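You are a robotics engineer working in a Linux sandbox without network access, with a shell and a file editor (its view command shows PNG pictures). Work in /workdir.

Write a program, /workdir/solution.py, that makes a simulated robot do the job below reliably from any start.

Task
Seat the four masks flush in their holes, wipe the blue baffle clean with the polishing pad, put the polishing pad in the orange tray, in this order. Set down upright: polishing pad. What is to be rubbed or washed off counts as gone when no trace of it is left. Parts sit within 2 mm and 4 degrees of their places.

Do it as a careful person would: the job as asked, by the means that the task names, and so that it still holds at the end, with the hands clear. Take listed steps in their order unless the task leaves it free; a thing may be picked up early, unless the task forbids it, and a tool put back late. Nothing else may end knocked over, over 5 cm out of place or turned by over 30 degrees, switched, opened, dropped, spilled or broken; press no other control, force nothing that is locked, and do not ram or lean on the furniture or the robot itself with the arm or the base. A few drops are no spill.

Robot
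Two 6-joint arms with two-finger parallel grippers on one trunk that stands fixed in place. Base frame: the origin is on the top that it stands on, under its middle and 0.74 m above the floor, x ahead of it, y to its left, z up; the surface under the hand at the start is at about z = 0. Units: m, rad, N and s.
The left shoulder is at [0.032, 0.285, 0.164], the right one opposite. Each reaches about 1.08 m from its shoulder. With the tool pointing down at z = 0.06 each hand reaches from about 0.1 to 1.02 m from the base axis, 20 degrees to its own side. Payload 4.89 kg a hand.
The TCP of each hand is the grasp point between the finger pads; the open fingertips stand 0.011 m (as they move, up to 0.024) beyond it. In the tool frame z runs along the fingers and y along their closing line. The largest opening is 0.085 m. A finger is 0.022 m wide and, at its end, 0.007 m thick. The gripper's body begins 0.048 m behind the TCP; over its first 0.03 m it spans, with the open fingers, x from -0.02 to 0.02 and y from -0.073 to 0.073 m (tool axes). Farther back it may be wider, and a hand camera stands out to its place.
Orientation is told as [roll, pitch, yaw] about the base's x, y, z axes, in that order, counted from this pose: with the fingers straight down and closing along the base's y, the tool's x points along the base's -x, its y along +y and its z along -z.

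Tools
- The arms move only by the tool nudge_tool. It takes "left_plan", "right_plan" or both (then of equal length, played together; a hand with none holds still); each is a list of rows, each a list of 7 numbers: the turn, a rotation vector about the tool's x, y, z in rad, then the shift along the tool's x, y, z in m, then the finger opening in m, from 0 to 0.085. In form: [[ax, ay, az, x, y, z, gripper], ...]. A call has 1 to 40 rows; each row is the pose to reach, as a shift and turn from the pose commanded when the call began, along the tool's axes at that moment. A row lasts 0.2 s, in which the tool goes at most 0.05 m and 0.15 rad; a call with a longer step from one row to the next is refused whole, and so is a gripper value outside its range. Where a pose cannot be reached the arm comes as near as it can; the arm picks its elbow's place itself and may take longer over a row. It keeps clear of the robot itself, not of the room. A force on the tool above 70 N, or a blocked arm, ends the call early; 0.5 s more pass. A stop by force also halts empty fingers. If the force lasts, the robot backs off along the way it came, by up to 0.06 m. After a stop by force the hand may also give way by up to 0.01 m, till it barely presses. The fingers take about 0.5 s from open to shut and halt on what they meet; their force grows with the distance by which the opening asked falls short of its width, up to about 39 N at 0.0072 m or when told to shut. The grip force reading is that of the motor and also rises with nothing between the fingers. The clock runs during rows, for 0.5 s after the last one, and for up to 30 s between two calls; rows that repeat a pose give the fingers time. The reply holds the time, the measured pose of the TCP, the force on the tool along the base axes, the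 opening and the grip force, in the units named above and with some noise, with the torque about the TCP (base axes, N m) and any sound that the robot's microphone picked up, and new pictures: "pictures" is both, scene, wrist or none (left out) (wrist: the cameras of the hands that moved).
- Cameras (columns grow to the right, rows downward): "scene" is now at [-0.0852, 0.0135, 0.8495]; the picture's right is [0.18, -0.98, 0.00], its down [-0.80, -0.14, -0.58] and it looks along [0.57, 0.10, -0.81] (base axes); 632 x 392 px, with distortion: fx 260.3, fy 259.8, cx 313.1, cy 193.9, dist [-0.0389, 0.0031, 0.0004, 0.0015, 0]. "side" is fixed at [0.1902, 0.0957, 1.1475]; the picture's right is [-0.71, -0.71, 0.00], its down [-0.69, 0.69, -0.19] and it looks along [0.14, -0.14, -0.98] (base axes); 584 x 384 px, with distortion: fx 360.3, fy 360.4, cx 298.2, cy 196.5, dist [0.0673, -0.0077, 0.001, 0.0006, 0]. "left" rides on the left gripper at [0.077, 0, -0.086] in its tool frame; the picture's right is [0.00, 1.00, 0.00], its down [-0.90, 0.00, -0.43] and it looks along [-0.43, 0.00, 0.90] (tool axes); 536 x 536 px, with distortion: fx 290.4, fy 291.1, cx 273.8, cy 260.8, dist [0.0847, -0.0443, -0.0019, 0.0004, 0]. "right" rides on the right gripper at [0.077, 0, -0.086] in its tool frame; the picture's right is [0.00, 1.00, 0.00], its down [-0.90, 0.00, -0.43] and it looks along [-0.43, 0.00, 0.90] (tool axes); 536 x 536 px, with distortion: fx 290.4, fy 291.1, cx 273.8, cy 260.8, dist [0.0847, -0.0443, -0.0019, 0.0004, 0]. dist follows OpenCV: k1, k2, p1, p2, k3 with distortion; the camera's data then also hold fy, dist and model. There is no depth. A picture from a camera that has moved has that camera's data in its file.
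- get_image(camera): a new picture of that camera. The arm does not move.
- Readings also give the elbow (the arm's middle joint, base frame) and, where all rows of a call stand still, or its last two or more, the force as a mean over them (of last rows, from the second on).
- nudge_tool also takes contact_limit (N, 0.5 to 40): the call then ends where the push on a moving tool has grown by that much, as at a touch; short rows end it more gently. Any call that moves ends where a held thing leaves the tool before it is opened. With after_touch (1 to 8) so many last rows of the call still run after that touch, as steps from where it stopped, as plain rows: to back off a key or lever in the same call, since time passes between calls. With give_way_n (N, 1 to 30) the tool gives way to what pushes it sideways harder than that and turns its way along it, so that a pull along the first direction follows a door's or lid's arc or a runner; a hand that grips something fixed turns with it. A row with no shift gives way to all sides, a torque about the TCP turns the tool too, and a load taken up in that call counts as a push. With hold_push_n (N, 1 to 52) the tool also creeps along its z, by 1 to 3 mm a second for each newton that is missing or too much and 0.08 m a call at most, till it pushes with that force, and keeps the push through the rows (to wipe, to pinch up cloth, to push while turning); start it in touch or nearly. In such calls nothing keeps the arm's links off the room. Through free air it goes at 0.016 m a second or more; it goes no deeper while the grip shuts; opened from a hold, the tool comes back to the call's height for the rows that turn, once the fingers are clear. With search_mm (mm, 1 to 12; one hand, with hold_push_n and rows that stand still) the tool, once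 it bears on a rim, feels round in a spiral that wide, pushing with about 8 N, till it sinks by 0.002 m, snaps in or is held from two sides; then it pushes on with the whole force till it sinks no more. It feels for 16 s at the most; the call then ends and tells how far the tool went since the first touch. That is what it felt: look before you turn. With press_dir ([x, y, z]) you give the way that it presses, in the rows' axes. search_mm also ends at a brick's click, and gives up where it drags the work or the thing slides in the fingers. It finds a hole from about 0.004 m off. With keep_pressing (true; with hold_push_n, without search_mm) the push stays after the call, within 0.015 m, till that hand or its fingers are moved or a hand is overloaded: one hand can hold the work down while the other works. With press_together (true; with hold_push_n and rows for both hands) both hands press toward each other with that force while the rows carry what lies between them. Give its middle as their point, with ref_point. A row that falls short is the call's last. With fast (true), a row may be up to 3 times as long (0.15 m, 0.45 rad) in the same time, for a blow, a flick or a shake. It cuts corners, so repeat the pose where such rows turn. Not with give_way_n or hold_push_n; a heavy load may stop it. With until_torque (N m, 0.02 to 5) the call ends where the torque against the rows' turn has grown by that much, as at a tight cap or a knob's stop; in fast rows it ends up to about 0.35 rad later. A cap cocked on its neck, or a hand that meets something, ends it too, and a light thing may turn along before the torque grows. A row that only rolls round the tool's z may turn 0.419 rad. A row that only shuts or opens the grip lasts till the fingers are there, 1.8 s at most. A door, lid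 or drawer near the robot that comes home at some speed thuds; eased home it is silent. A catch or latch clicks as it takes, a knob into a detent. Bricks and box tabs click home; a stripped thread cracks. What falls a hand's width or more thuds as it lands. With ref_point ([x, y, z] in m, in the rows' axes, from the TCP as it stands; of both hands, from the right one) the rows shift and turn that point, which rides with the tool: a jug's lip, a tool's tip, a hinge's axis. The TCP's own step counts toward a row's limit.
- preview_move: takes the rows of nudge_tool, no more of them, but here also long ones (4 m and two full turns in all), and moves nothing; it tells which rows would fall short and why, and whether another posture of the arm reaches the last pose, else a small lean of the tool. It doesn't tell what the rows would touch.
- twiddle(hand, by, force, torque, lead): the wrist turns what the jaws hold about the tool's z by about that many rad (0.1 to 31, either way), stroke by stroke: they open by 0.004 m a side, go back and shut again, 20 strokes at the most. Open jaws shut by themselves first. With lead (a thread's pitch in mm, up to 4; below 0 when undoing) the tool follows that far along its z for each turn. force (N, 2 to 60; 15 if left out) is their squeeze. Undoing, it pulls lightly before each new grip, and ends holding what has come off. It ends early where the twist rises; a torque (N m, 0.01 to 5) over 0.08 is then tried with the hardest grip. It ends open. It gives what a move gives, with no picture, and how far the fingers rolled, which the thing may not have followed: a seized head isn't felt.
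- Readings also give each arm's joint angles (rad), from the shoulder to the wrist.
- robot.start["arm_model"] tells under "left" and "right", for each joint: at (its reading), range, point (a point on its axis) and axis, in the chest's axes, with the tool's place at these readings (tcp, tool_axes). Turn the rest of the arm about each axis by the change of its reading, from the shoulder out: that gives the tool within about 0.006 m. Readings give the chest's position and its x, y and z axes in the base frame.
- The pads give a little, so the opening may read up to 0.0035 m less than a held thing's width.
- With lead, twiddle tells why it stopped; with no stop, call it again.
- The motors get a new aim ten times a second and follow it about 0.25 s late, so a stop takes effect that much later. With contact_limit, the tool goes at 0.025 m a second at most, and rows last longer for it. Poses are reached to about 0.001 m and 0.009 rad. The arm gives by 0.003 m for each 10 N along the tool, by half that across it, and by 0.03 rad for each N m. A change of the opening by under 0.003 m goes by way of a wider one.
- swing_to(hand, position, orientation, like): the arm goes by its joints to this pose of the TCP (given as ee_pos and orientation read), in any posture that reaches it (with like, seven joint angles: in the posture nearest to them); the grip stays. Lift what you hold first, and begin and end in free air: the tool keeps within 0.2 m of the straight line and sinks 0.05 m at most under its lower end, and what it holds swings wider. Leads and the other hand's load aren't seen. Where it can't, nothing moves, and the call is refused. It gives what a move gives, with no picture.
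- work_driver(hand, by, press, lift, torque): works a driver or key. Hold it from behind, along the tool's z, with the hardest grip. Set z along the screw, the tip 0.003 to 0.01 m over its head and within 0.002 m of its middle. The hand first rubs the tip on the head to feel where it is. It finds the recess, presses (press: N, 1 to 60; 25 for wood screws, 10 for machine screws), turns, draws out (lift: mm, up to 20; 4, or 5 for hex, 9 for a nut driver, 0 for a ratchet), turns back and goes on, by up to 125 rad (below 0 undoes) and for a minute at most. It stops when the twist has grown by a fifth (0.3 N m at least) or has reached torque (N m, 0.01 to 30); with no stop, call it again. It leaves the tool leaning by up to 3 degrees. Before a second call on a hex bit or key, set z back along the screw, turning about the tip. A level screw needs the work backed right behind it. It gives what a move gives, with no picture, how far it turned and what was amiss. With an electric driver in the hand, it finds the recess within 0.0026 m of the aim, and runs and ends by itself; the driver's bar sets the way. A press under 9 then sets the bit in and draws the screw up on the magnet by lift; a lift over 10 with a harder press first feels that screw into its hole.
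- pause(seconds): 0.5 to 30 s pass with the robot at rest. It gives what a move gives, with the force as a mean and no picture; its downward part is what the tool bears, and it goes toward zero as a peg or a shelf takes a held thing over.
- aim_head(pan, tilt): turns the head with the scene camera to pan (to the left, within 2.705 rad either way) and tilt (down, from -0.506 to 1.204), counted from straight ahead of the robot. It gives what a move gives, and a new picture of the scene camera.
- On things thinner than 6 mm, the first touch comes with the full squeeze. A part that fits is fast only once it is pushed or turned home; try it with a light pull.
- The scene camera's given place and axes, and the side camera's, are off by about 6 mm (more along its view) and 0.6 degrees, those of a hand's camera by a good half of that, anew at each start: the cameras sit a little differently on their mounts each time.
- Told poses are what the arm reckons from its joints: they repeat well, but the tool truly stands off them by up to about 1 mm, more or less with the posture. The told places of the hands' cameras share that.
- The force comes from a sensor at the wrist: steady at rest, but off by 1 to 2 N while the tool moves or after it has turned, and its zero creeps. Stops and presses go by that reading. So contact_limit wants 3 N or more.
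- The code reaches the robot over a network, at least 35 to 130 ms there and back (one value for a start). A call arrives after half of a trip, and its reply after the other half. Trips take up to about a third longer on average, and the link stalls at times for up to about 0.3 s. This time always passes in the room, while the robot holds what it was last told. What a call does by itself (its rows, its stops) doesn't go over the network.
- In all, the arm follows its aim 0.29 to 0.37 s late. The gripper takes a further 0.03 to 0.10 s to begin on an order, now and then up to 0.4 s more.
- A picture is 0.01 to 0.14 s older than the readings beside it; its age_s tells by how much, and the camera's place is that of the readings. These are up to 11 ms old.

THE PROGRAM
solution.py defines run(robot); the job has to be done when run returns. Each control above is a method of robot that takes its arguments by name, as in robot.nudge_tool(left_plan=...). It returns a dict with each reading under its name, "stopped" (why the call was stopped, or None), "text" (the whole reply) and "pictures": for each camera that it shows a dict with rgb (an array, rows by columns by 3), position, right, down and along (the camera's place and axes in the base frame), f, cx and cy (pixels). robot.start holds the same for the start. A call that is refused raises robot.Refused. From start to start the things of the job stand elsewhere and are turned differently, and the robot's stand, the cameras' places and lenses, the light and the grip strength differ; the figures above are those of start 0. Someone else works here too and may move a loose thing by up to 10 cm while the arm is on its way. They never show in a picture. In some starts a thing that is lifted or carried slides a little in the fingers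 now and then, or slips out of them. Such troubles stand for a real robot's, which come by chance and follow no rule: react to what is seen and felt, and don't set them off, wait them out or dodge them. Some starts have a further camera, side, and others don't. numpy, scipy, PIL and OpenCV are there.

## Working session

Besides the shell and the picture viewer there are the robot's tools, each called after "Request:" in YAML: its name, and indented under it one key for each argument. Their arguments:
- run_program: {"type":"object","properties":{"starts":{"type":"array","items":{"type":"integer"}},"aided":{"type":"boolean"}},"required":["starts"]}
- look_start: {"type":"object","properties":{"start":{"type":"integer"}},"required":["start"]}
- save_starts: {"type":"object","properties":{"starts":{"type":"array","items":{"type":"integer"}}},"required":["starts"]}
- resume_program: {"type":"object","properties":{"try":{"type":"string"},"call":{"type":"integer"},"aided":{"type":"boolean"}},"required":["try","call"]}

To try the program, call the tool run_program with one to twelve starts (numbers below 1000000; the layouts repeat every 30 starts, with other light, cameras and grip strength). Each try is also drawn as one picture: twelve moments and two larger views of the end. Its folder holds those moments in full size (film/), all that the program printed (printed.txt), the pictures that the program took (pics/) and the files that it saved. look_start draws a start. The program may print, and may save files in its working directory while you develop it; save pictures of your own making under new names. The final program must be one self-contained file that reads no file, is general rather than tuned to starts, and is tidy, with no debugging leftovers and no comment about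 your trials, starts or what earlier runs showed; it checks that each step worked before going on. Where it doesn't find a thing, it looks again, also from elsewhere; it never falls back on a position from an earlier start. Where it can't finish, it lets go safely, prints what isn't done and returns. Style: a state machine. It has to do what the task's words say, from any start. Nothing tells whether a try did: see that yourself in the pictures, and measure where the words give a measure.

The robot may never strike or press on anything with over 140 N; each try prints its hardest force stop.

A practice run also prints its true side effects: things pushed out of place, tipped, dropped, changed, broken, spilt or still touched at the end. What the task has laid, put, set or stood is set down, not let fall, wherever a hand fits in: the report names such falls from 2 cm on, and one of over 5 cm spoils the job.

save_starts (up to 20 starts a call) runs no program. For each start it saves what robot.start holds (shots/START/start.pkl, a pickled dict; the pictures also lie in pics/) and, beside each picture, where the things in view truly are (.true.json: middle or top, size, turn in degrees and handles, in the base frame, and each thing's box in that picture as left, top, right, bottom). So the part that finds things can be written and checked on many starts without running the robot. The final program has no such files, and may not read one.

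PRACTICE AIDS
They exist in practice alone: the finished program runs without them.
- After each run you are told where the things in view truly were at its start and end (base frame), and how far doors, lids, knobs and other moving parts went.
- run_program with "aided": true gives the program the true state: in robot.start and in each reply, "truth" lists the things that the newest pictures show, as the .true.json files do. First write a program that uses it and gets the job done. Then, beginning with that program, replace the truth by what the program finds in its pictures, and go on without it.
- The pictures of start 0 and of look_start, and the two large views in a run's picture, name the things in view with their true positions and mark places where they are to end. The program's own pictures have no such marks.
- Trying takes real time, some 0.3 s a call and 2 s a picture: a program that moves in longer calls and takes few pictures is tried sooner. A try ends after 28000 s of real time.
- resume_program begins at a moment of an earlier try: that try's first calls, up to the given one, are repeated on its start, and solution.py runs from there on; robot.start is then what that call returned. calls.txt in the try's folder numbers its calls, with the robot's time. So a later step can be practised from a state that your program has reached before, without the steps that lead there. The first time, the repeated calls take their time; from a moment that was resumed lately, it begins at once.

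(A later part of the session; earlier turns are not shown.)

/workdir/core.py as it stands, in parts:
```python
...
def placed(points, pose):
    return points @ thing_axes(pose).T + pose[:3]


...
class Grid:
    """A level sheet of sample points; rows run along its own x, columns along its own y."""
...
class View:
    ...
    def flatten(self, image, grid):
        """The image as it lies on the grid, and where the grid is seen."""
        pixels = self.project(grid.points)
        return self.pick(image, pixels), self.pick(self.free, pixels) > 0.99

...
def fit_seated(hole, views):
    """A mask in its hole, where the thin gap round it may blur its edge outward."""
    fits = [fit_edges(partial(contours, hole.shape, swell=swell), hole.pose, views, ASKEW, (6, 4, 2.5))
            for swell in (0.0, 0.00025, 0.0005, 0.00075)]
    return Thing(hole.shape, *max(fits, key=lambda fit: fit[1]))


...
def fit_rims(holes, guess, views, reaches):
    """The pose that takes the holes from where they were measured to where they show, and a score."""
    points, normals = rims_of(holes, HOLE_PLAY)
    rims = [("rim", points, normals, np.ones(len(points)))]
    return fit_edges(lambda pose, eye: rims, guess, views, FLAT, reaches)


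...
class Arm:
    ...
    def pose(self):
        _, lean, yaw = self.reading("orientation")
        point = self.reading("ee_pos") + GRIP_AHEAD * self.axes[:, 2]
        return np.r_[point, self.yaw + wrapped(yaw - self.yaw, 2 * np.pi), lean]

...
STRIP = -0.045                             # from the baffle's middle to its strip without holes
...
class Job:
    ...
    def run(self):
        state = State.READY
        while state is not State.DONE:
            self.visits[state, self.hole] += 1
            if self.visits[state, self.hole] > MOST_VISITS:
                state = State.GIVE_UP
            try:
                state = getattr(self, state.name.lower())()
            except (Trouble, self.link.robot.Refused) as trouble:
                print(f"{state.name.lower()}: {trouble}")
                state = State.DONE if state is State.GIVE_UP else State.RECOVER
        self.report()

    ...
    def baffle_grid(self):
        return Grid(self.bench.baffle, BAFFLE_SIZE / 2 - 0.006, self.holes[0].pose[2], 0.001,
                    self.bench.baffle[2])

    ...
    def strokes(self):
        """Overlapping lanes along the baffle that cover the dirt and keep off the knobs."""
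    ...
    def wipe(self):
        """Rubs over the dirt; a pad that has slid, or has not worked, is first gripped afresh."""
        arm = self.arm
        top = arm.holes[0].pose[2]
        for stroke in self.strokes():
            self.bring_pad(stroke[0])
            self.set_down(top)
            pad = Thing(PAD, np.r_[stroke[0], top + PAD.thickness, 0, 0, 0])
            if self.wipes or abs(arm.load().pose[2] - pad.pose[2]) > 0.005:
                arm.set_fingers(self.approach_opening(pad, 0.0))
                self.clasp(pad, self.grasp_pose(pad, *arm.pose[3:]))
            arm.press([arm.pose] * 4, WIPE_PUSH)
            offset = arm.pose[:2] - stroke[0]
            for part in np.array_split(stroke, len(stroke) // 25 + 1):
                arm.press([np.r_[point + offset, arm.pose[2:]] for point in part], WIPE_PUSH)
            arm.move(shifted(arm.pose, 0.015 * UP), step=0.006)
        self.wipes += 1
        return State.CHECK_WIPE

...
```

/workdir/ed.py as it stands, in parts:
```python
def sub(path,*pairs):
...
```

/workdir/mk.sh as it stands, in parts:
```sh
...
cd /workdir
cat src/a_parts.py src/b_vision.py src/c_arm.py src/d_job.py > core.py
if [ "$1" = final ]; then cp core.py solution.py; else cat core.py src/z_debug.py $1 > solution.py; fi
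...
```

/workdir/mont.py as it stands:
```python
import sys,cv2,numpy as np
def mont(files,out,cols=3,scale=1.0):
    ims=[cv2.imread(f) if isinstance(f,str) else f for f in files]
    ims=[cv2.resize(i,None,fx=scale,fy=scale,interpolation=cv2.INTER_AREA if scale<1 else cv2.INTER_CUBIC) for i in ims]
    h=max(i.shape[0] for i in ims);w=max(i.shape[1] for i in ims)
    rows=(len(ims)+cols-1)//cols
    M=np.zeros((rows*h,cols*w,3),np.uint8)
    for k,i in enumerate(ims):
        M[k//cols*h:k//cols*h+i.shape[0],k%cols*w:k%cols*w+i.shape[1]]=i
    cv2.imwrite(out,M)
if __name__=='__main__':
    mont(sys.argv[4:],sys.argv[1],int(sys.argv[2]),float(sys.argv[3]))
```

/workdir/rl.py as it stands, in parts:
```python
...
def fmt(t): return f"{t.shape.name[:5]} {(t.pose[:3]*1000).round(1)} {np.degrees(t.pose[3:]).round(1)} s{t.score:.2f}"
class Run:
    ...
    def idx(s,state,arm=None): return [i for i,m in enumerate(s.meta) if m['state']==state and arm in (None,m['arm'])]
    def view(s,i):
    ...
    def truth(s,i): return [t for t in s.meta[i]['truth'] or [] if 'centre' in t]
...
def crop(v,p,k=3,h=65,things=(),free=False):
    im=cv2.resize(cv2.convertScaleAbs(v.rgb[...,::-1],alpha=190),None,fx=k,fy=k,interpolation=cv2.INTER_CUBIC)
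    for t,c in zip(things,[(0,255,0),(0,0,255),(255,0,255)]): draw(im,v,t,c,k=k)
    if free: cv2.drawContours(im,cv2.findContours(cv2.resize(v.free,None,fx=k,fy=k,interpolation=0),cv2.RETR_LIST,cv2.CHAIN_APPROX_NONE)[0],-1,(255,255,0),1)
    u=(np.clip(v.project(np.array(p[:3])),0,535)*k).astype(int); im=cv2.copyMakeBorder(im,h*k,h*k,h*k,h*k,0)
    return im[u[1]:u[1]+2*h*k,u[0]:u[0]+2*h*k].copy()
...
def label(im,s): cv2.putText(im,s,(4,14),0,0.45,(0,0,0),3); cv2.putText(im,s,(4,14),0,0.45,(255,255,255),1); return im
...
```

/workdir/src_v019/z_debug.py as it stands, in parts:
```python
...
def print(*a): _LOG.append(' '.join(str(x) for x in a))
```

View /workdir/runs/019_start49/film.png

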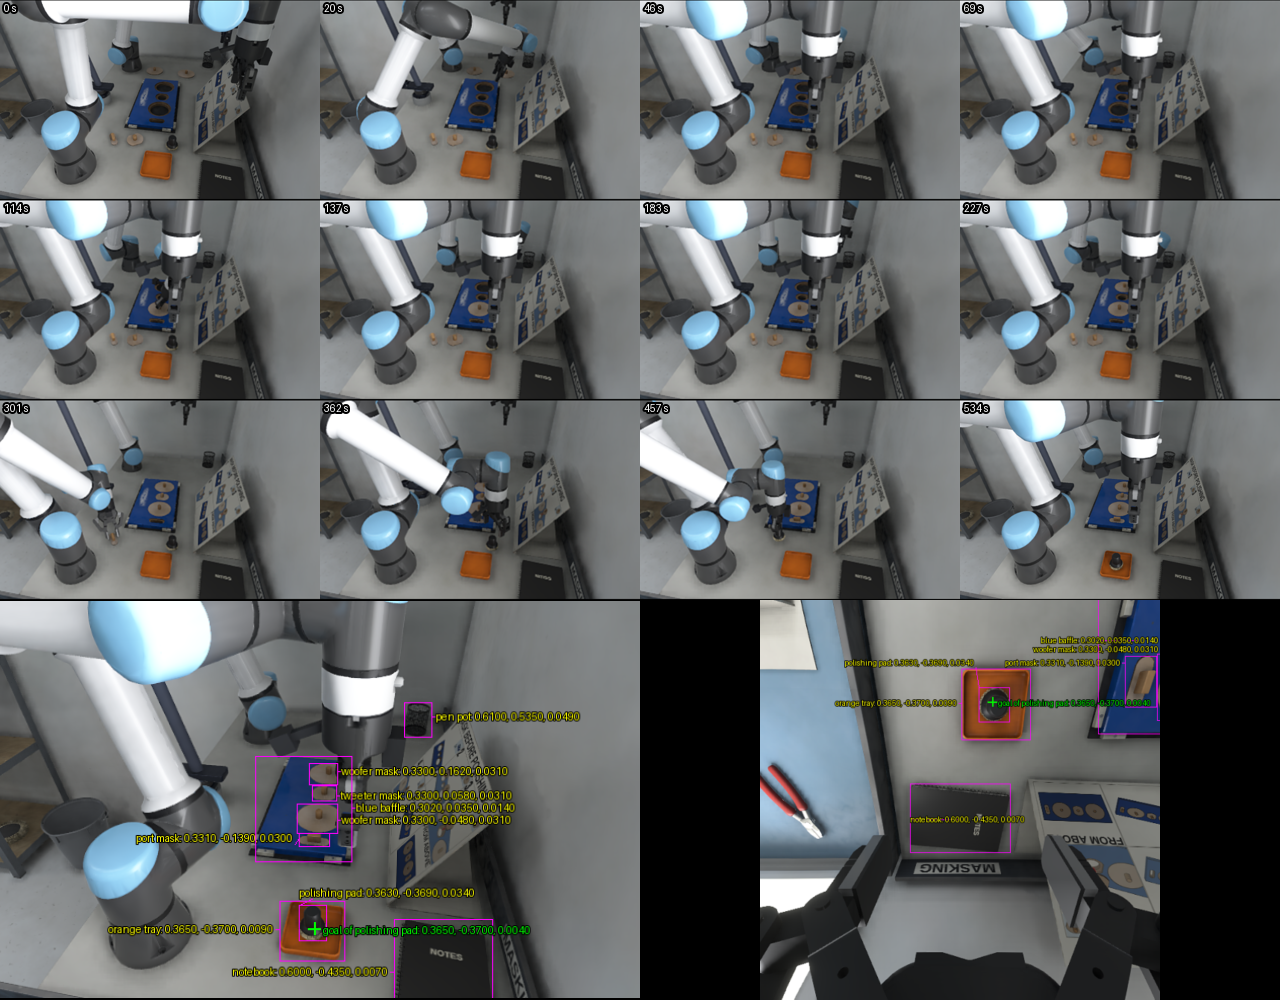

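Request:
run_program:
  starts: [53,54,55,56,57,58,59,60,61,62,63,64]
  aided: true

```text
start 53: the program ran to its end; ended at 403 s after 177 calls; force stops 0; side effects: none; picture: runs/020_start53/film.png
truly, at the start (base frame, m): woofer mask middle [0.222, 0.376, 0.014], turned -114.0 degrees; woofer mask middle [0.393, 0.374, 0.014], turned -82.0 degrees; tweeter mask middle [0.219, -0.261, 0.014], turned -59.0 degrees; port mask middle [0.185, -0.372, 0.013], turned -95.0 degrees; polishing pad middle [0.397, -0.246, 0.03], turned -90.0 degrees; blue baffle middle [0.302, 0.035, 0.014], turned -90.0 degrees; orange tray top [0.365, -0.37, 0.004], turned -90.0 degrees; leaflet middle [0.596, 0.082, 0.133], turned -89.0 degrees; orange tray middle [0.365, -0.37, 0.009], turned -90.0 degrees; notebook middle [0.6, -0.435, 0.007], turned -6.0 degrees
truly, at the end (base frame, m): woofer mask middle [0.33, -0.049, 0.031], turned -114.0 degrees; woofer mask middle [0.33, 0.162, 0.031], turned -83.0 degrees; tweeter mask middle [0.33, 0.057, 0.031], turned -90.0 degrees; port mask middle [0.33, -0.14, 0.03], turned -90.0 degrees; polishing pad middle [0.364, -0.367, 0.034], turned -90.0 degrees; blue baffle middle [0.302, 0.035, 0.014], turned -90.0 degrees; orange tray top [0.365, -0.37, 0.004], turned -90.0 degrees; orange tray middle [0.365, -0.37, 0.009], turned -90.0 degrees; pen pot middle [0.61, 0.535, 0.049], turned -90.0 degrees; notebook middle [0.6, -0.435, 0.007], turned -6.0 degrees
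Done: masks seated, baffle clean, pad upright in the tray.

start 54: the program ran to its end; ended at 428 s after 194 calls; force stops 0; side effects: none; picture: runs/020_start54/film.png
truly, at the start (base frame, m): woofer mask middle [0.202, 0.363, 0.014], turned -101.0 degrees; woofer mask middle [0.399, 0.399, 0.014], turned -88.0 degrees; tweeter mask middle [0.24, -0.255, 0.014], turned -55.0 degrees; port mask middle [0.102, -0.246, 0.013], turned -112.0 degrees; polishing pad middle [0.417, -0.247, 0.03], turned -68.0 degrees; blue baffle middle [0.302, 0.035, 0.014], turned -90.0 degrees; orange tray top [0.365, -0.37, 0.004], turned -90.0 degrees; leaflet middle [0.579, 0.058, 0.133], turned -92.0 degrees; notebook middle [0.6, -0.435, 0.007], turned -6.0 degrees; orange tray middle [0.365, -0.37, 0.009], turned -90.0 degrees; pen pot middle [0.61, 0.535, 0.049], turned -90.0 degrees
truly, at the end (base frame, m): woofer mask middle [0.331, -0.048, 0.031], turned -104.0 degrees; woofer mask middle [0.33, 0.162, 0.031], turned -84.0 degrees; tweeter mask middle [0.33, 0.057, 0.031], turned -90.0 degrees; port mask middle [0.331, -0.14, 0.03], turned -90.0 degrees; polishing pad middle [0.363, -0.368, 0.034], turned -73.0 degrees; blue baffle middle [0.302, 0.035, 0.014], turned -90.0 degrees; orange tray top [0.365, -0.37, 0.004], turned -90.0 degrees; orange tray middle [0.365, -0.37, 0.009], turned -90.0 degrees; pen pot middle [0.61, 0.535, 0.049], turned -90.0 degrees; notebook middle [0.6, -0.435, 0.007], turned -6.0 degrees
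Done: masks seated, baffle clean, pad upright in the tray.

start 55: the program ran to its end; ended at 398 s after 182 calls; force stops 0; side effects: none; picture: runs/020_start55/film.png
truly, at the start (base frame, m): woofer mask middle [0.188, 0.359, 0.014], turned -82.0 degrees; woofer mask middle [0.527, 0.32, 0.014], turned -79.0 degrees; tweeter mask middle [0.197, -0.259, 0.014], turned -61.0 degrees; port mask middle [0.231, -0.378, 0.013], turned -110.0 degrees; polishing pad middle [0.378, -0.253, 0.03], turned -88.0 degrees; blue baffle middle [0.302, 0.035, 0.014], turned -90.0 degrees; orange tray top [0.365, -0.37, 0.004], turned -90.0 degrees; leaflet middle [0.562, 0.02, 0.133], turned -89.0 degrees; orange tray middle [0.365, -0.37, 0.009], turned -90.0 degrees; notebook middle [0.6, -0.435, 0.007], turned -6.0 degrees
truly, at the end (base frame, m): woofer mask middle [0.33, -0.049, 0.031], turned -82.0 degrees; woofer mask middle [0.329, 0.162, 0.031], turned -107.0 degrees; tweeter mask middle [0.33, 0.057, 0.031], turned -90.0 degrees; port mask middle [0.33, -0.14, 0.03], turned -91.0 degrees; polishing pad middle [0.364, -0.368, 0.034], turned -88.0 degrees; blue baffle middle [0.302, 0.035, 0.014], turned -90.0 degrees; orange tray top [0.365, -0.37, 0.004], turned -90.0 degrees; orange tray middle [0.365, -0.37, 0.009], turned -90.0 degrees; pen pot middle [0.61, 0.535, 0.049], turned -90.0 degrees; notebook middle [0.6, -0.435, 0.007], turned -6.0 degrees
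Done: masks seated, baffle clean, pad upright in the tray.

start 56: the program ran to its end; ended at 439 s after 194 calls; force stops 0; side effects: none; picture: runs/020_start56/film.png
truly, at the start (base frame, m): woofer mask middle [0.221, 0.358, 0.014], turned -62.0 degrees; woofer mask middle [0.486, 0.35, 0.014], turned -113.0 degrees; tweeter mask middle [0.204, -0.254, 0.014], turned -61.0 degrees; port mask middle [0.182, -0.363, 0.013], turned -97.0 degrees; polishing pad middle [0.43, -0.232, 0.03], turned -83.0 degrees; blue baffle middle [0.302, 0.035, 0.014], turned -90.0 degrees; orange tray top [0.365, -0.37, 0.004], turned -90.0 degrees; leaflet middle [0.599, 0.025, 0.133], turned -89.0 degrees; notebook middle [0.6, -0.435, 0.007], turned -6.0 degrees; orange tray middle [0.365, -0.37, 0.009], turned -90.0 degrees
truly, at the end (base frame, m): woofer mask middle [0.33, -0.048, 0.031], turned -62.0 degrees; woofer mask middle [0.331, 0.162, 0.031], turned -114.0 degrees; tweeter mask middle [0.33, 0.056, 0.031], turned -90.0 degrees; port mask middle [0.331, -0.14, 0.03], turned -90.0 degrees; polishing pad middle [0.366, -0.365, 0.034], turned -83.0 degrees; blue baffle middle [0.302, 0.035, 0.014], turned -90.0 degrees; orange tray top [0.365, -0.37, 0.004], turned -90.0 degrees; orange tray middle [0.365, -0.37, 0.009], turned -90.0 degrees; pen pot middle [0.61, 0.535, 0.049], turned -90.0 degrees; notebook middle [0.6, -0.435, 0.007], turned -6.0 degrees
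Done: masks seated, baffle clean, pad upright in the tray.

start 57: the program ran to its end; ended at 402 s after 183 calls; force stops 0; side effects: none; picture: runs/020_start57/film.png
truly, at the start (base frame, m): woofer mask middle [0.201, 0.346, 0.014], turned -67.0 degrees; woofer mask middle [0.453, 0.382, 0.014], turned -113.0 degrees; tweeter mask middle [0.213, -0.255, 0.014], turned -52.0 degrees; port mask middle [0.333, -0.254, 0.013], turned -113.0 degrees; polishing pad middle [0.448, -0.229, 0.03], turned -87.0 degrees; blue baffle middle [0.302, 0.035, 0.014], turned -90.0 degrees; orange tray top [0.365, -0.37, 0.004], turned -90.0 degrees; leaflet middle [0.578, 0.037, 0.133], turned -83.0 degrees; notebook middle [0.6, -0.435, 0.007], turned -6.0 degrees; orange tray middle [0.365, -0.37, 0.009], turned -90.0 degrees
truly, at the end (base frame, m): woofer mask middle [0.33, -0.049, 0.031], turned -68.0 degrees; woofer mask middle [0.329, 0.162, 0.031], turned -113.0 degrees; tweeter mask middle [0.329, 0.056, 0.031], turned -88.0 degrees; port mask middle [0.33, -0.141, 0.03], turned -90.0 degrees; polishing pad middle [0.366, -0.369, 0.034], turned -87.0 degrees; blue baffle middle [0.301, 0.034, 0.014], turned -90.0 degrees; orange tray top [0.365, -0.37, 0.004], turned -90.0 degrees; orange tray middle [0.365, -0.37, 0.009], turned -90.0 degrees; pen pot middle [0.61, 0.535, 0.049], turned -90.0 degrees; notebook middle [0.6, -0.435, 0.007], turned -6.0 degrees
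Done: masks seated, baffle clean, pad upright in the tray.

start 58: the program ran to its end; ended at 480 s after 218 calls; force stops 0; side effects: none; picture: runs/020_start58/film.png
truly, at the start (base frame, m): woofer mask middle [0.243, 0.363, 0.014], turned -79.0 degrees; woofer mask middle [0.46, 0.38, 0.014], turned -105.0 degrees; tweeter mask middle [0.239, -0.271, 0.014], turned -82.0 degrees; port mask middle [0.206, -0.38, 0.013], turned -113.0 degrees; polishing pad middle [0.382, -0.267, 0.03], turned -86.0 degrees; blue baffle middle [0.302, 0.035, 0.014], turned -90.0 degrees; orange tray top [0.365, -0.37, 0.004], turned -90.0 degrees; notebook middle [0.6, -0.435, 0.007], turned -6.0 degrees; leaflet middle [0.573, -0.085, 0.133], turned -85.0 degrees; orange tray middle [0.365, -0.37, 0.009], turned -90.0 degrees; pen pot middle [0.61, 0.535, 0.049], turned -90.0 degrees
truly, at the end (base frame, m): woofer mask middle [0.33, -0.049, 0.031], turned -106.0 degrees; woofer mask middle [0.331, 0.162, 0.031], turned -104.0 degrees; tweeter mask middle [0.33, 0.057, 0.031], turned -90.0 degrees; port mask middle [0.33, -0.139, 0.03], turned -90.0 degrees; polishing pad middle [0.364, -0.371, 0.034], turned -133.0 degrees; blue baffle middle [0.302, 0.035, 0.014], turned -90.0 degrees; orange tray top [0.365, -0.37, 0.004], turned -90.0 degrees; orange tray middle [0.365, -0.37, 0.009], turned -90.0 degrees; pen pot middle [0.61, 0.535, 0.049], turned -90.0 degrees; notebook middle [0.6, -0.435, 0.007], turned -6.0 degrees; leaflet middle [0.573, -0.085, 0.133], turned -85.0 degrees
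Done: masks seated, baffle clean, pad upright in the tray.

start 59: the program ran to its end; ended at 401 s after 181 calls; force stops 0; side effects: none; picture: runs/020_start59/film.png
truly, at the start (base frame, m): woofer mask middle [0.244, 0.389, 0.014], turned -110.0 degrees; woofer mask middle [0.406, 0.364, 0.014], turned -108.0 degrees; tweeter mask middle [0.223, -0.257, 0.014], turned -59.0 degrees; port mask middle [0.177, -0.368, 0.013], turned -140.0 degrees; polishing pad middle [0.438, -0.239, 0.03], turned -61.0 degrees; blue baffle middle [0.302, 0.035, 0.014], turned -90.0 degrees; orange tray top [0.365, -0.37, 0.004], turned -90.0 degrees; leaflet middle [0.576, 0.061, 0.133], turned -92.0 degrees; notebook middle [0.6, -0.435, 0.007], turned -6.0 degrees; orange tray middle [0.365, -0.37, 0.009], turned -90.0 degrees; pen pot middle [0.61, 0.535, 0.049], turned -90.0 degrees
truly, at the end (base frame, m): woofer mask middle [0.33, -0.048, 0.031], turned -110.0 degrees; woofer mask middle [0.331, 0.162, 0.031], turned -105.0 degrees; tweeter mask middle [0.33, 0.057, 0.031], turned -90.0 degrees; port mask middle [0.33, -0.14, 0.03], turned -90.0 degrees; polishing pad middle [0.364, -0.37, 0.034], turned -73.0 degrees; blue baffle middle [0.302, 0.035, 0.014], turned -90.0 degrees; orange tray top [0.365, -0.37, 0.004], turned -90.0 degrees; orange tray middle [0.365, -0.37, 0.009], turned -90.0 degrees; pen pot middle [0.61, 0.535, 0.049], turned -90.0 degrees; notebook middle [0.6, -0.435, 0.007], turned -6.0 degrees
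Done: masks seated, baffle clean, pad upright in the tray.

start 60: the program ran to its end; ended at 406 s after 185 calls; force stops 0; side effects: none; picture: runs/020_start60/film.png
truly, at the start (base frame, m): woofer mask middle [0.248, 0.391, 0.014], turned -125.0 degrees; woofer mask middle [0.499, 0.35, 0.014], turned -75.0 degrees; tweeter mask middle [0.24, -0.255, 0.014], turned -55.0 degrees; port mask middle [0.242, -0.384, 0.013], turned -115.0 degrees; polishing pad middle [0.354, -0.254, 0.03], turned -96.0 degrees; blue baffle middle [0.302, 0.035, 0.014], turned -90.0 degrees; orange tray top [0.365, -0.37, 0.004], turned -90.0 degrees; leaflet middle [0.555, 0.032, 0.133], turned -87.0 degrees; notebook middle [0.6, -0.435, 0.007], turned -6.0 degrees; orange tray middle [0.365, -0.37, 0.009], turned -90.0 degrees; pen pot middle [0.61, 0.535, 0.049], turned -90.0 degrees
truly, at the end (base frame, m): woofer mask middle [0.33, -0.049, 0.031], turned -125.0 degrees; woofer mask middle [0.33, 0.163, 0.031], turned -75.0 degrees; tweeter mask middle [0.33, 0.058, 0.031], turned -90.0 degrees; port mask middle [0.33, -0.14, 0.03], turned -91.0 degrees; polishing pad middle [0.363, -0.37, 0.034], turned -96.0 degrees; blue baffle middle [0.302, 0.035, 0.014], turned -90.0 degrees; orange tray top [0.365, -0.37, 0.004], turned -90.0 degrees; orange tray middle [0.365, -0.37, 0.009], turned -90.0 degrees; pen pot middle [0.61, 0.535, 0.049], turned -90.0 degrees; notebook middle [0.6, -0.435, 0.007], turned -6.0 degrees
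Done: masks seated, baffle clean, pad upright in the tray.

start 61: the program ran to its end; ended at 450 s after 194 calls; force stops 0; side effects: none; picture: runs/020_start61/film.png
truly, at the start (base frame, m): woofer mask middle [0.211, 0.387, 0.014], turned -95.0 degrees; woofer mask middle [0.462, 0.364, 0.014], turned -83.0 degrees; tweeter mask middle [0.199, -0.26, 0.014], turned -49.0 degrees; port mask middle [0.237, -0.369, 0.013], turned -98.0 degrees; polishing pad middle [0.369, -0.239, 0.03], turned -86.0 degrees; blue baffle middle [0.302, 0.035, 0.014], turned -90.0 degrees; orange tray top [0.365, -0.37, 0.004], turned -90.0 degrees; leaflet middle [0.556, -0.005, 0.133], turned -85.0 degrees; notebook middle [0.6, -0.435, 0.007], turned -6.0 degrees; orange tray middle [0.365, -0.37, 0.009], turned -90.0 degrees
truly, at the end (base frame, m): woofer mask middle [0.33, -0.048, 0.031], turned -94.0 degrees; woofer mask middle [0.33, 0.164, 0.031], turned -82.0 degrees; tweeter mask middle [0.329, 0.058, 0.031], turned -89.0 degrees; port mask middle [0.331, -0.14, 0.03], turned -89.0 degrees; polishing pad middle [0.365, -0.369, 0.034], turned -133.0 degrees; blue baffle middle [0.302, 0.035, 0.014], turned -90.0 degrees; orange tray top [0.365, -0.37, 0.004], turned -90.0 degrees; orange tray middle [0.365, -0.37, 0.009], turned -90.0 degrees; pen pot middle [0.61, 0.535, 0.049], turned -90.0 degrees; notebook middle [0.6, -0.435, 0.007], turned -6.0 degrees
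Done: masks seated, baffle clean, pad upright in the tray.

start 62: the program ran to its end; ended at 435 s after 192 calls; force stops 0; side effects: none; picture: runs/020_start62/film.png
truly, at the start (base frame, m): woofer mask middle [0.188, 0.361, 0.014], turned -90.0 degrees; woofer mask middle [0.538, 0.321, 0.014], turned -111.0 degrees; tweeter mask middle [0.225, -0.252, 0.014], turned -57.0 degrees; port mask middle [0.118, -0.241, 0.013], turned -85.0 degrees; polishing pad middle [0.397, -0.259, 0.03], turned -103.0 degrees; blue baffle middle [0.302, 0.035, 0.014], turned -90.0 degrees; orange tray top [0.365, -0.37, 0.004], turned -90.0 degrees; leaflet middle [0.567, -0.077, 0.133], turned -92.0 degrees; orange tray middle [0.365, -0.37, 0.009], turned -90.0 degrees; notebook middle [0.6, -0.435, 0.007], turned -6.0 degrees; pen pot middle [0.61, 0.535, 0.049], turned -90.0 degrees
truly, at the end (base frame, m): woofer mask middle [0.329, -0.049, 0.031], turned -89.0 degrees; woofer mask middle [0.33, 0.162, 0.031], turned -110.0 degrees; tweeter mask middle [0.33, 0.057, 0.031], turned -90.0 degrees; port mask middle [0.329, -0.141, 0.03], turned -90.0 degrees; polishing pad middle [0.364, -0.369, 0.034], turned -140.0 degrees; blue baffle middle [0.302, 0.034, 0.014], turned -90.0 degrees; orange tray top [0.365, -0.37, 0.004], turned -90.0 degrees; orange tray middle [0.365, -0.37, 0.009], turned -90.0 degrees; pen pot middle [0.61, 0.535, 0.049], turned -90.0 degrees; notebook middle [0.6, -0.435, 0.007], turned -6.0 degrees
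Done: masks seated, baffle clean, pad upright in the tray.

start 63: the program ran to its end; ended at 428 s after 192 calls; force stops 0; side effects: none; picture: runs/020_start63/film.png
truly, at the start (base frame, m): woofer mask middle [0.191, 0.346, 0.014], turned -75.0 degrees; woofer mask middle [0.357, 0.347, 0.014], turned -89.0 degrees; tweeter mask middle [0.271, -0.252, 0.014], turned -53.0 degrees; port mask middle [0.138, -0.245, 0.013], turned -139.0 degrees; polishing pad middle [0.388, -0.253, 0.03], turned -117.0 degrees; blue baffle middle [0.302, 0.035, 0.014], turned -90.0 degrees; orange tray top [0.365, -0.37, 0.004], turned -90.0 degrees; leaflet middle [0.593, 0.066, 0.133], turned -94.0 degrees; notebook middle [0.6, -0.435, 0.007], turned -6.0 degrees; orange tray middle [0.365, -0.37, 0.009], turned -90.0 degrees
truly, at the end (base frame, m): woofer mask middle [0.33, -0.048, 0.031], turned -74.0 degrees; woofer mask middle [0.33, 0.161, 0.031], turned -88.0 degrees; tweeter mask middle [0.33, 0.056, 0.031], turned -90.0 degrees; port mask middle [0.33, -0.141, 0.03], turned -90.0 degrees; polishing pad middle [0.364, -0.37, 0.034], turned -162.0 degrees; blue baffle middle [0.302, 0.034, 0.014], turned -90.0 degrees; orange tray top [0.365, -0.37, 0.004], turned -90.0 degrees; orange tray middle [0.365, -0.37, 0.009], turned -90.0 degrees; pen pot middle [0.61, 0.535, 0.049], turned -90.0 degrees; notebook middle [0.6, -0.435, 0.007], turned -6.0 degrees
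Done: masks seated, baffle clean, pad upright in the tray.

start 64: the program ran to its end; ended at 415 s after 185 calls; force stops 0; side effects: none; picture: runs/020_start64/film.png
truly, at the start (base frame, m): woofer mask middle [0.254, 0.37, 0.014], turned -78.0 degrees; woofer mask middle [0.454, 0.361, 0.014], turned -57.0 degrees; tweeter mask middle [0.247, -0.256, 0.014], turned -50.0 degrees; port mask middle [0.195, -0.375, 0.013], turned -119.0 degrees; polishing pad middle [0.378, -0.246, 0.03], turned -90.0 degrees; blue baffle middle [0.302, 0.035, 0.014], turned -90.0 degrees; orange tray top [0.365, -0.37, 0.004], turned -90.0 degrees; notebook middle [0.6, -0.435, 0.007], turned -6.0 degrees; leaflet middle [0.57, -0.008, 0.133], turned -93.0 degrees; orange tray middle [0.365, -0.37, 0.009], turned -90.0 degrees
truly, at the end (base frame, m): woofer mask middle [0.33, -0.048, 0.031], turned -78.0 degrees; woofer mask middle [0.33, 0.162, 0.031], turned -58.0 degrees; tweeter mask middle [0.33, 0.058, 0.031], turned -90.0 degrees; port mask middle [0.33, -0.14, 0.03], turned -91.0 degrees; polishing pad middle [0.363, -0.368, 0.034], turned -90.0 degrees; blue baffle middle [0.302, 0.035, 0.014], turned -90.0 degrees; orange tray top [0.365, -0.37, 0.004], turned -90.0 degrees; orange tray middle [0.365, -0.37, 0.009], turned -90.0 degrees; pen pot middle [0.61, 0.535, 0.049], turned -90.0 degrees; notebook middle [0.6, -0.435, 0.007], turned -6.0 degrees
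Done: masks seated, baffle clean, pad upright in the tray.
```

```bash
cd /workdir; python3 odd.py 020 | cut -c1-210
```

```text
== 020_start53
[266s c118 v39] CHECK_SEAT right  CHECK port [ 329.8 -139.1 22.8] [-0.5 0.8 0. ] s0.71 d [0.2 0.8 0.4] hi 0.6 TRUE [0.33, -0.14, 0.03] yaw 0.0 tilt 0
== 020_start54
[102s c44 v16] ALIGN left  held woofe [330.1 -47.1 39.7] [-0.1 -0. 0. ] s0.91 d [-0.3 0.1 -3.1] [-0. -0. 0.] TRUE [0.33, -0.048, 0.048] yaw -14.0 tilt 0
[126s c60 v22] GRIP left grip: the fingers did not shut on the woofer mask
[280s c127 v42] SEAT right the port mask bears on the rim; feeling for the hole
[411s c183 v59] CHECK_ALL right  CHECK port [ 330.8 -138.4 20.2] [ 0.2 -0.3 -1. ] s0.84 d [ 1. 0.6 -2.1] hi 2.7 TRUE [0.331, -0.14, 0.03] yaw 0.0 tilt 0
== 020_start55
[155s c70 v25] SEAT left the woofer mask bears on the rim; feeling for the hole
== 020_start56
[125s c57 v21] APPROACH left the woofer mask is not where it was seen; looking again
== 020_start57
[210s c92 v32] SEAT right the tweeter mask bears on the rim; feeling for the hole
== 020_start58
[70s c38 v15] GRIP left grip: the fingers did not shut on the woofer mask
[98s c51 v18] GRIP left  nudge {} w 0.0177 woofe [160. 365.8 12.1] [-0.7 0. 0. ] s1.00 ["left hand out of reach, approached as far as the arm can: row 3 (row 3: the arm would meet the robot's body; short by 0.0
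[107s c55 v18] CHECK_GRIP left  held woofe [159.8 365.5 12.1] [-0.6 -0. 0. ] s0.68 d [-0.2 -0.3 -0. ] [ 0.1 -0. 0. ] TRUE [0.161, 0.365, 0.02] yaw 9.0 tilt 0
[130s c57 v19] ALIGN left  held woofe [327.7 -50.3 39.9] [-32. -5.2 -3.1] s0.92 d [ 0.6 -1.6 -1.1] [-2.8 -5.2 -3.2] TRUE [0.329, -0.05, 0.048] yaw -17.0 tilt 6
[279s c128 v42] CHECK_GRIP right  held port [ 205.3 -379.4 17.3] [157. 0.5 -0.2] s0.83 d [ 0.1 0.2 -2.7] [-0.3 0.5 -0.2] TRUE [0.206, -0.379, 0.027] yaw -23.0 tilt 0
[279s c129 v43] CARRY right  nudge {'contact_limit': 5.0} w 0.0 port [ 237.9 -188.2 40.6] [175.1 -0.2 0. ] s1.00 stopped in row 15 (right hand): the held thing left the tool
[279s c129 v43] CARRY right carry: the port mask has left the fingers
== 020_start59
[151s c66 v23] ALIGN left  held woofe [330.5 162.6 36.6] [ 0.9 -0.4 -0.4] s0.96 d [ 0.1 -0.2 -5.5] [ 0.5 -0.3 -0.3] TRUE [0.331, 0.162, 0.044] yaw -15.0 tilt 0
== 020_start60
== 020_start61
[132s c60 v22] GRIP left grip: the fingers did not shut on the woofer mask
[195s c84 v29] SEAT left the woofer mask bears on the rim; feeling for the hole
[208s c88 v29] CHECK_SEAT left  CHECK woofe [330.5 164.8 23.1] [-2.9 0.2 -0.2] s0.93 d [-0.5 2.1 -0.1] hi 0.4 TRUE [0.33, 0.164, 0.031] yaw 8.0 tilt 0
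[258s c109 v37] SEAT right the tweeter mask bears on the rim; feeling for the hole
[436s c187 v61] CHECK_ALL right  CHECK woofe [330.1 163.7 22.6] [-0.7 -0.5 0.1] s0.95 d [ 0.1 1.8 -0. ] hi 0.6 TRUE [0.33, 0.164, 0.031] yaw 8.0 tilt 0
[436s c187 v61] CHECK_ALL right  CHECK port [ 330.9 -140.5 20.3] [ 1.1 -2.4 -1.1] s0.82 d [ 1. -0.7 -2.3] hi 3.3 TRUE [0.331, -0.14, 0.03] yaw 1.0 tilt 0
== 020_start62
[251s c111 v37] CHECK_GRIP right  held port [ 116.6 -239.7 16.6] [5.8 1. 0.1] s0.91 d [-0.7 0.5 -3.3] [0.4 1. 0.1] TRUE [0.117, -0.241, 0.027] yaw 5.0 tilt 0
[263s c113 v38] ALIGN right  held port [ 330.9 -140.4 42.9] [-0.3 -6.8 0. ] s0.94 d [ 0.1 -0.7 2. ] [-0.7 -6.8 -0. ] TRUE [0.331, -0.14, 0.051] yaw 0.0 tilt 1
[265s c116 v40] SEAT right the port mask bears on the rim; feeling for the hole
[300s c133 v44] CHECK_GRIP right  held polis [ 397.5 -257.8 16.3] [-0.2 0. -0.3] s0.78 d [ -0.2 0.5 -14. ] [-0.1 0. -0.3] TRUE [0.397, -0.259, 0.03] yaw -10.0 tilt 0
[300s c133 v44] CHECK_GRIP right the polishing pad has slid in the fingers
[422s c185 v60] CHECK_ALL right  CHECK port [ 328.7 -140.9 22.3] [-0.3 -3.6 -0.7] s0.85 d [-1.3 -1.7 -1.1] hi 2.2 TRUE [0.329, -0.141, 0.03] yaw 0.0 tilt 0
== 020_start63
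[124s c59 v22] APPROACH left the woofer mask is not where it was seen; looking again
[269s c124 v43] SEAT right the port mask bears on the rim; feeling for the hole
== 020_start64
```

```bash
cd /workdir && awk '/^\[1[7-9][0-9]s/{p=1} /^\[2[2-9][0-9]s/{p=0} p' runs/020_start61/log.txt | sed 's/  */ /g' | cut -c1-260; grep mount runs/020_start61/log.txt | sed 's/  */ /g'; cat > t21.py <<'E'
from rl import *
r=Run('020_start61'); ims=[]
for i in r.idx('check_seat')[2:4]+r.idx('check_all'):
    v=r.view(i); a=r.job.arm
    k=int(np.argmax([h.pose[1] for h in a.holes])); h=a.holes[k]
    m=fit_seated(h,[v]); 
    out=[]
    for hh in a.holes:
        sh,s=fit_rims([hh],np.zeros(6),[v],(4,2)); out.append((((placed(hh.pose[:3],sh)-hh.pose[:3])[:2]*1000).round(1).tolist(),round(s,2)))
    print(i,fmt(m),((m.pose-h.pose)[:3]*1000).round(1),out,[t['centre'] for t in r.truth(i) if t['name']=='blue baffle'])
    if len(ims)<2: ims.append(crop(v,h.pose,k=3,h=125))
cv2.imwrite('v/a.png',np.hstack(ims))
print([t for t in r.meta[i]['truth']][:3])
E
python3 t21.py
```

```text
[172s cpu26 c77 v25] CHECK_GRIP left
 held woofe [495.3 321.2 20.8] [ 0.8 -0. -0. ] s0.91 d [ 0.3 -0.1 -0.4] [ 0.4 -0. -0. ] TRUE [0.495, 0.32, 0.028] yaw 7.0 tilt 0
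 note 
[172s cpu27 c78 v26] CARRY left
 nudge {'contact_limit': 5.0} F [-0.7 -0.4 -0.7] w 0.0175 woofe [331.4 162.2 41.1] [ 0.8 -0. -0. ] s1.00 
[192s cpu27 c79 v26] ALIGN left
 held woofe [331. 162. 41.2] [ 1.5 0.1 -0. ] s0.96 d [-0.4 -0.2 0.2] [ 0.7 0.1 -0. ] TRUE [0.331, 0.162, 0.048] yaw 7.0 tilt 0
 nudge {'contact_limit': 10.0} F [ 0.9 1.1 -0.4] w 0.0175 woofe [330.4 163.1 32.5] [ 1.5 0.1 -0. ] s1.00 
 held woofe [330.8 163.3 32.5] [ 1.9 0.1 -0. ] s0.96 d [0.4 0.2 0. ] [ 0.4 0.1 -0. ] TRUE [0.33, 0.163, 0.04] yaw 7.0 tilt 0
 nudge {'contact_limit': 10.0} F [-0.1 -0.3 -0.7] w 0.0175 woofe [331. 162.2 32.3] [ 1.9 0.1 -0. ] s1.00 
 held woofe [330.8 162.3 32.3] [ 2.4 0.2 -0. ] s0.96 d [-0.2 0.1 -0. ] [ 0.5 0. -0. ] TRUE [0.33, 0.162, 0.04] yaw 7.0 tilt 0
[195s cpu28 c84 v29] SEAT left
 nudge {'contact_limit': 5.0} F [-0.2 -0.1 -0.8] w 0.0175 woofe [332.1 162.3 28.1] [ 2.4 0.2 -0. ] s1.00 stopped in row 8 (left hand): the force on the tool changed 
the woofer mask bears on the rim; feeling for the hole
 nudge {'hold_push_n': 12.0, 'search_mm': 3} F [ 1.7 -1.3 0.5] w 0.0175 woofe [330.5 164.2 23. ] [ 6.5 -1. 0.2] s1.00 stopped in row 3 (left hand): it sank and bears again, or is held from two sides; the commanded pose is now the measured one 
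[208s cpu28 c88 v29] CHECK_SEAT left
 CHECK woofe [330.5 164.8 23.1] [-2.9 0.2 -0.2] s0.93 d [-0.5 2.1 -0.1] hi 0.4 TRUE [0.33, 0.164, 0.031] yaw 8.0 tilt 0
 open False
 open False
[215s cpu28 c92 v31] CHOOSE left
[215s cpu28 c92 v31] LOCATE left
 note tweet [ 198.4 -259.6 6.2] [40.7 -0. -0. ] s1.91 | port [ 236.5 -368.3 6.3] [171.9 -0. 0. ] s1.70 | polis [ 369.7 -238.7 14.9] [-1.3 -0.1 -1.5] s1.45 | orang [ 363. -370.2 18. ] [0. 0. 0.] s0.94
 mount [ 1.4 -2. 1.8 -5.4 -1.8 4.8] woofe [329.9 -47.9 22.6] [0. 0. 0.] s1.00 | woofe [330. 161.9 22.6] [-1. 0. 0.] s1.00 | tweet [329.9 57. 22.6] [0.1 0. 0. ] s1.00 | port [ 329.9 -139.8 22.6] [0. 0. 0.] s1.00 score 0.92
 mount [-0.6 -0.4 4.3 0. -1. 13.2] woofe [330.7 -47.2 23.2] [-1. 0. 0.] s1.00 | woofe [331. 162.7 23.2] [-2.9 0. 0. ] s1.00 | tweet [330.8 57.8 23.2] [0. 0. 0.] s1.00 | port [ 330.6 -139.3 23.2] [-0.2 0. 0. ] s1.00 score 0.96
29 woofe [330.2 165.   21.8] [-3.2  0.1 -0.2] s0.95 [-0.7  2.3 -1.4] [([-0.2, 0.7], np.float64(0.99)), ([-0.3, 1.0], np.float64(0.99)), ([-0.2, 0.8], np.float64(0.99)), ([0.0, 0.0], np.float64(0.0))] [[0.302, 0.035, 0.014]]
30 woofe [330.4 164.7  23.1] [-2.8  0.2 -0.2] s0.94 [-0.5  2.1 -0.1] [([-0.6, 0.5], np.float64(0.99)), ([-0.6, 0.9], np.float64(0.99)), ([-0.5, 0.7], np.float64(0.99)), ([0.0, 0.0], np.float64(0.0))] [[0.302, 0.035, 0.014]]
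61 woofe [330.1 163.7  22.7] [-1.  -0.9 -0.1] s0.97 [0.1 1.8 0.1] [([0.2, 0.1], np.float64(0.99)), ([-0.1, 0.7], np.float64(1.0)), ([0.0, 0.6], np.float64(0.99)), ([0.5, -0.7], np.float64(0.83))] [[0.302, 0.035, 0.014]]
62 woofe [330.1 164.3  21.7] [-0.7 -0.4  0.2] s0.96 [ 0.1  2.4 -0.9] [([0.2, 0.7], np.float64(0.99)), ([-0.1, 1.2], np.float64(0.99)), ([0.0, 1.0], np.float64(1.0)), ([0.5, 0.1], np.float64(0.78))] [[0.302, 0.035, 0.014]]
63 woofe [329.9 163.5  22.7] [-0.9 -0.5 -0.2] s0.96 [-0.1  1.6  0.1] [([0.3, 0.3], np.float64(1.0)), ([-0.2, 0.7], np.float64(0.99)), ([0.1, 0.7], np.float64(0.99)), ([0.8, -0.0], np.float64(0.97))] [[0.302, 0.035, 0.014]]
[{'name': 'woofer mask', 'centre': [0.33, -0.048, 0.031], 'size': [0.116, 0.116, 0.029], 'yaw': -94.0, 'tilt': 0, 'foot_top_z': [0.016, 0.045]}, {'name': 'woofer mask', 'centre': [0.33, 0.164, 0.031], 'size': [0.116, 0.116, 0.029], 'yaw': -82.0, 'tilt': 0, 'foot_top_z': [0.016, 0.045]}, {'name': 'tweeter mask', 'centre': [0.329, 0.058, 0.031], 'size': [0.061, 0.072, 0.029], 'yaw': -89.0, 'tilt': 0, 'foot_top_z': [0.016, 0.045]}]
```

View /workdir/v/a.png

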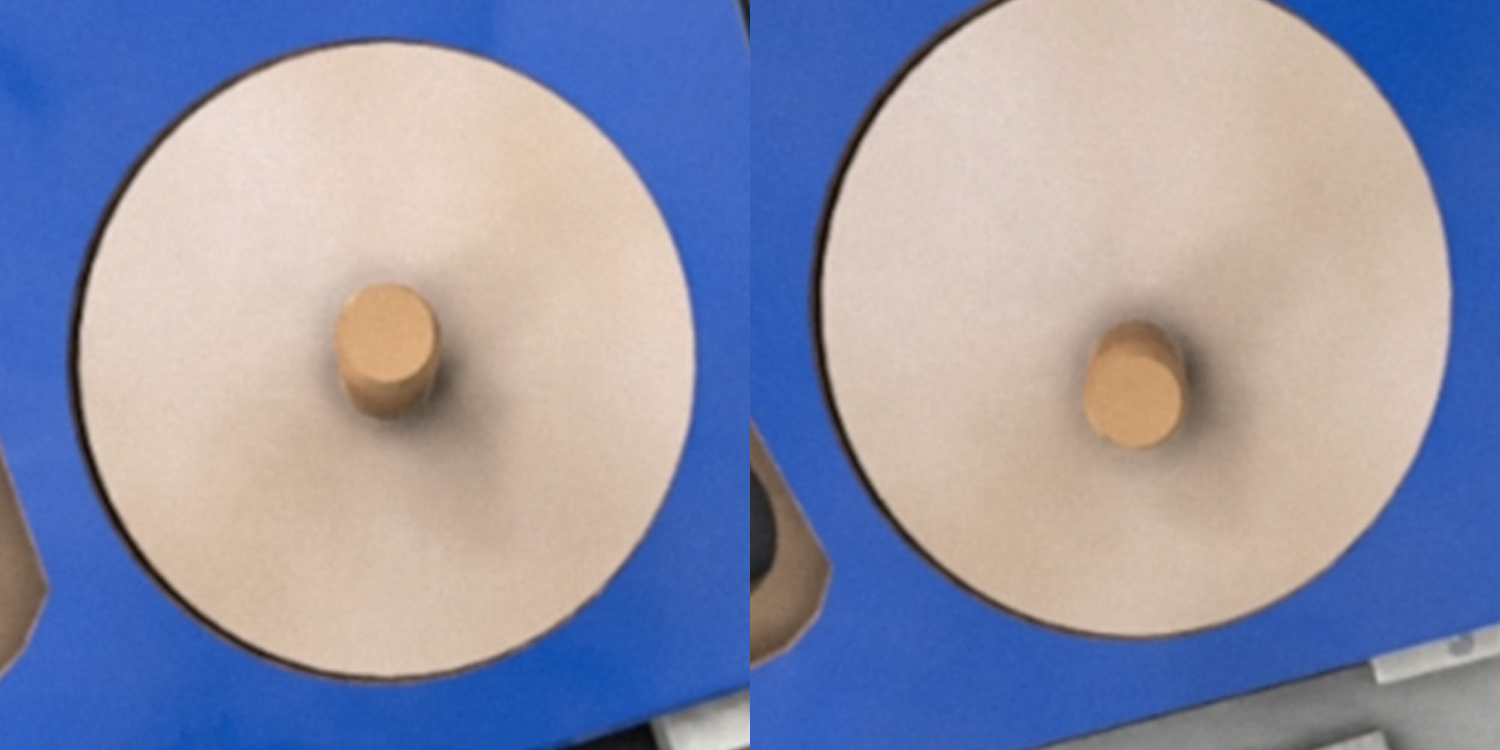

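```bash
cd /workdir && cat > wipecheck.py <<'E'
from rl import *
cols=[]
g=Grid([0.238,0.05],[0.04,0.16],0.0228,0.0008)
for d in sorted(glob.glob(f'runs/{sys.argv[1]}_start*')):
    r=Run(d); row=[]
    for ids in (r.idx('calibrate','right')[:3],r.idx('check_all')[:3]):
        fl=[]
        for i in ids:
            v=r.view(i); f,s=v.flatten(v.rgb,g); m=np.median(f[s],axis=0); p=(f[...,0]-m[0])/m[2]; p[~s]=np.nan; fl.append(p)
        p=np.nan_to_num(np.nanmedian(fl,axis=0))
        row.append(label(cv2.cvtColor(np.clip(90+p*800,0,255).astype(np.uint8),cv2.COLOR_GRAY2BGR),d[9:]))
    cols.append(np.hstack(row))
cols+= [cols[0]*0]*(len(cols)%2)
cv2.imwrite('v/a.png',np.hstack([np.vstack(cols[::2]),np.vstack(cols[1::2])]))
E
python3 wipecheck.py 020 2>/dev/null
```

```text
(no output)
```

View /workdir/v/a.png

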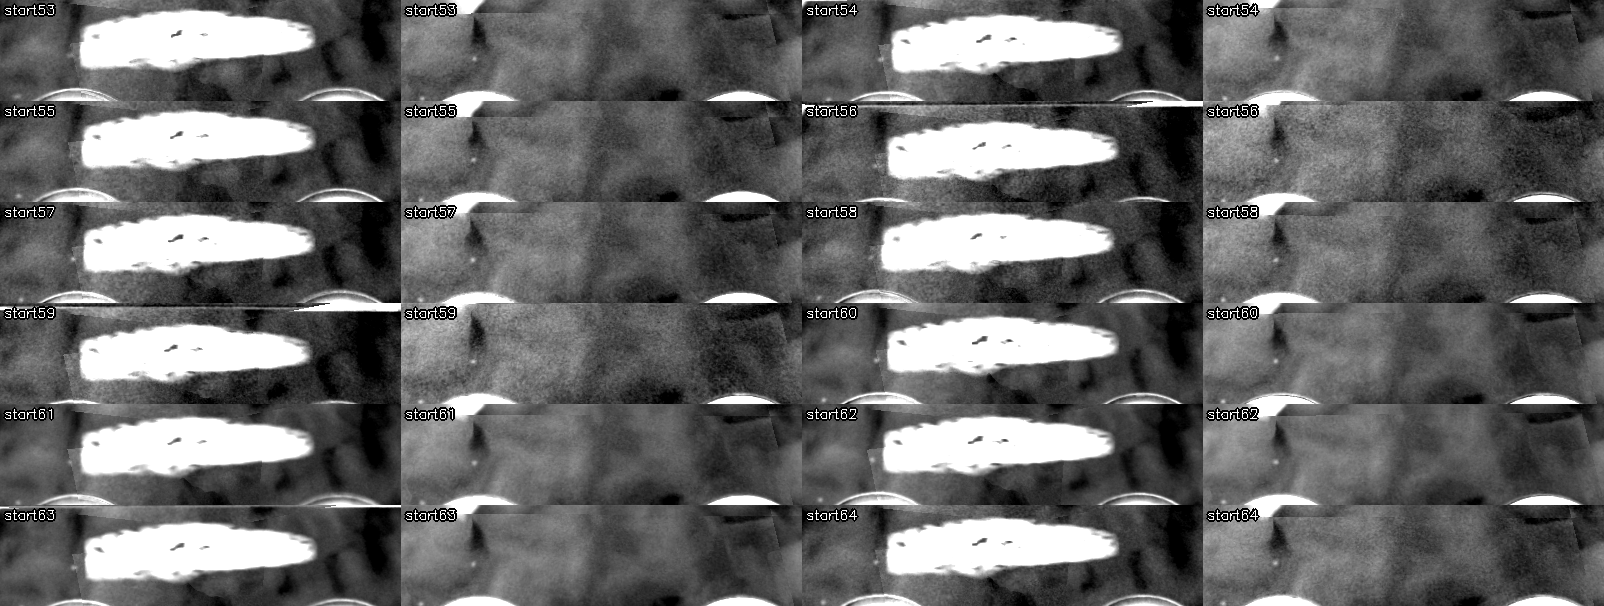

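```bash
cd /workdir && python3 - <<'E'
from ed import sub
sub('src/d_job.py','''            except (Trouble, self.link.robot.Refused) as trouble:''','''            except (Trouble, self.link.robot.Refused, ValueError, cv2.error) as trouble:''',
'''        top = arm.holes[0].pose[2]
        for stroke in self.strokes():''','''        top = arm.holes[0].pose[2]
        if not self.dirt.any():                            # none shows, so all the plain strip is wiped
            self.dirt = self.baffle_grid().local[..., 0] < STRIP
        for stroke in self.strokes():''')
E
./mk.sh; awk 'length>110{print FILENAME":"FNR": "length}' core.py
```

```text
core.py:823: 111
```

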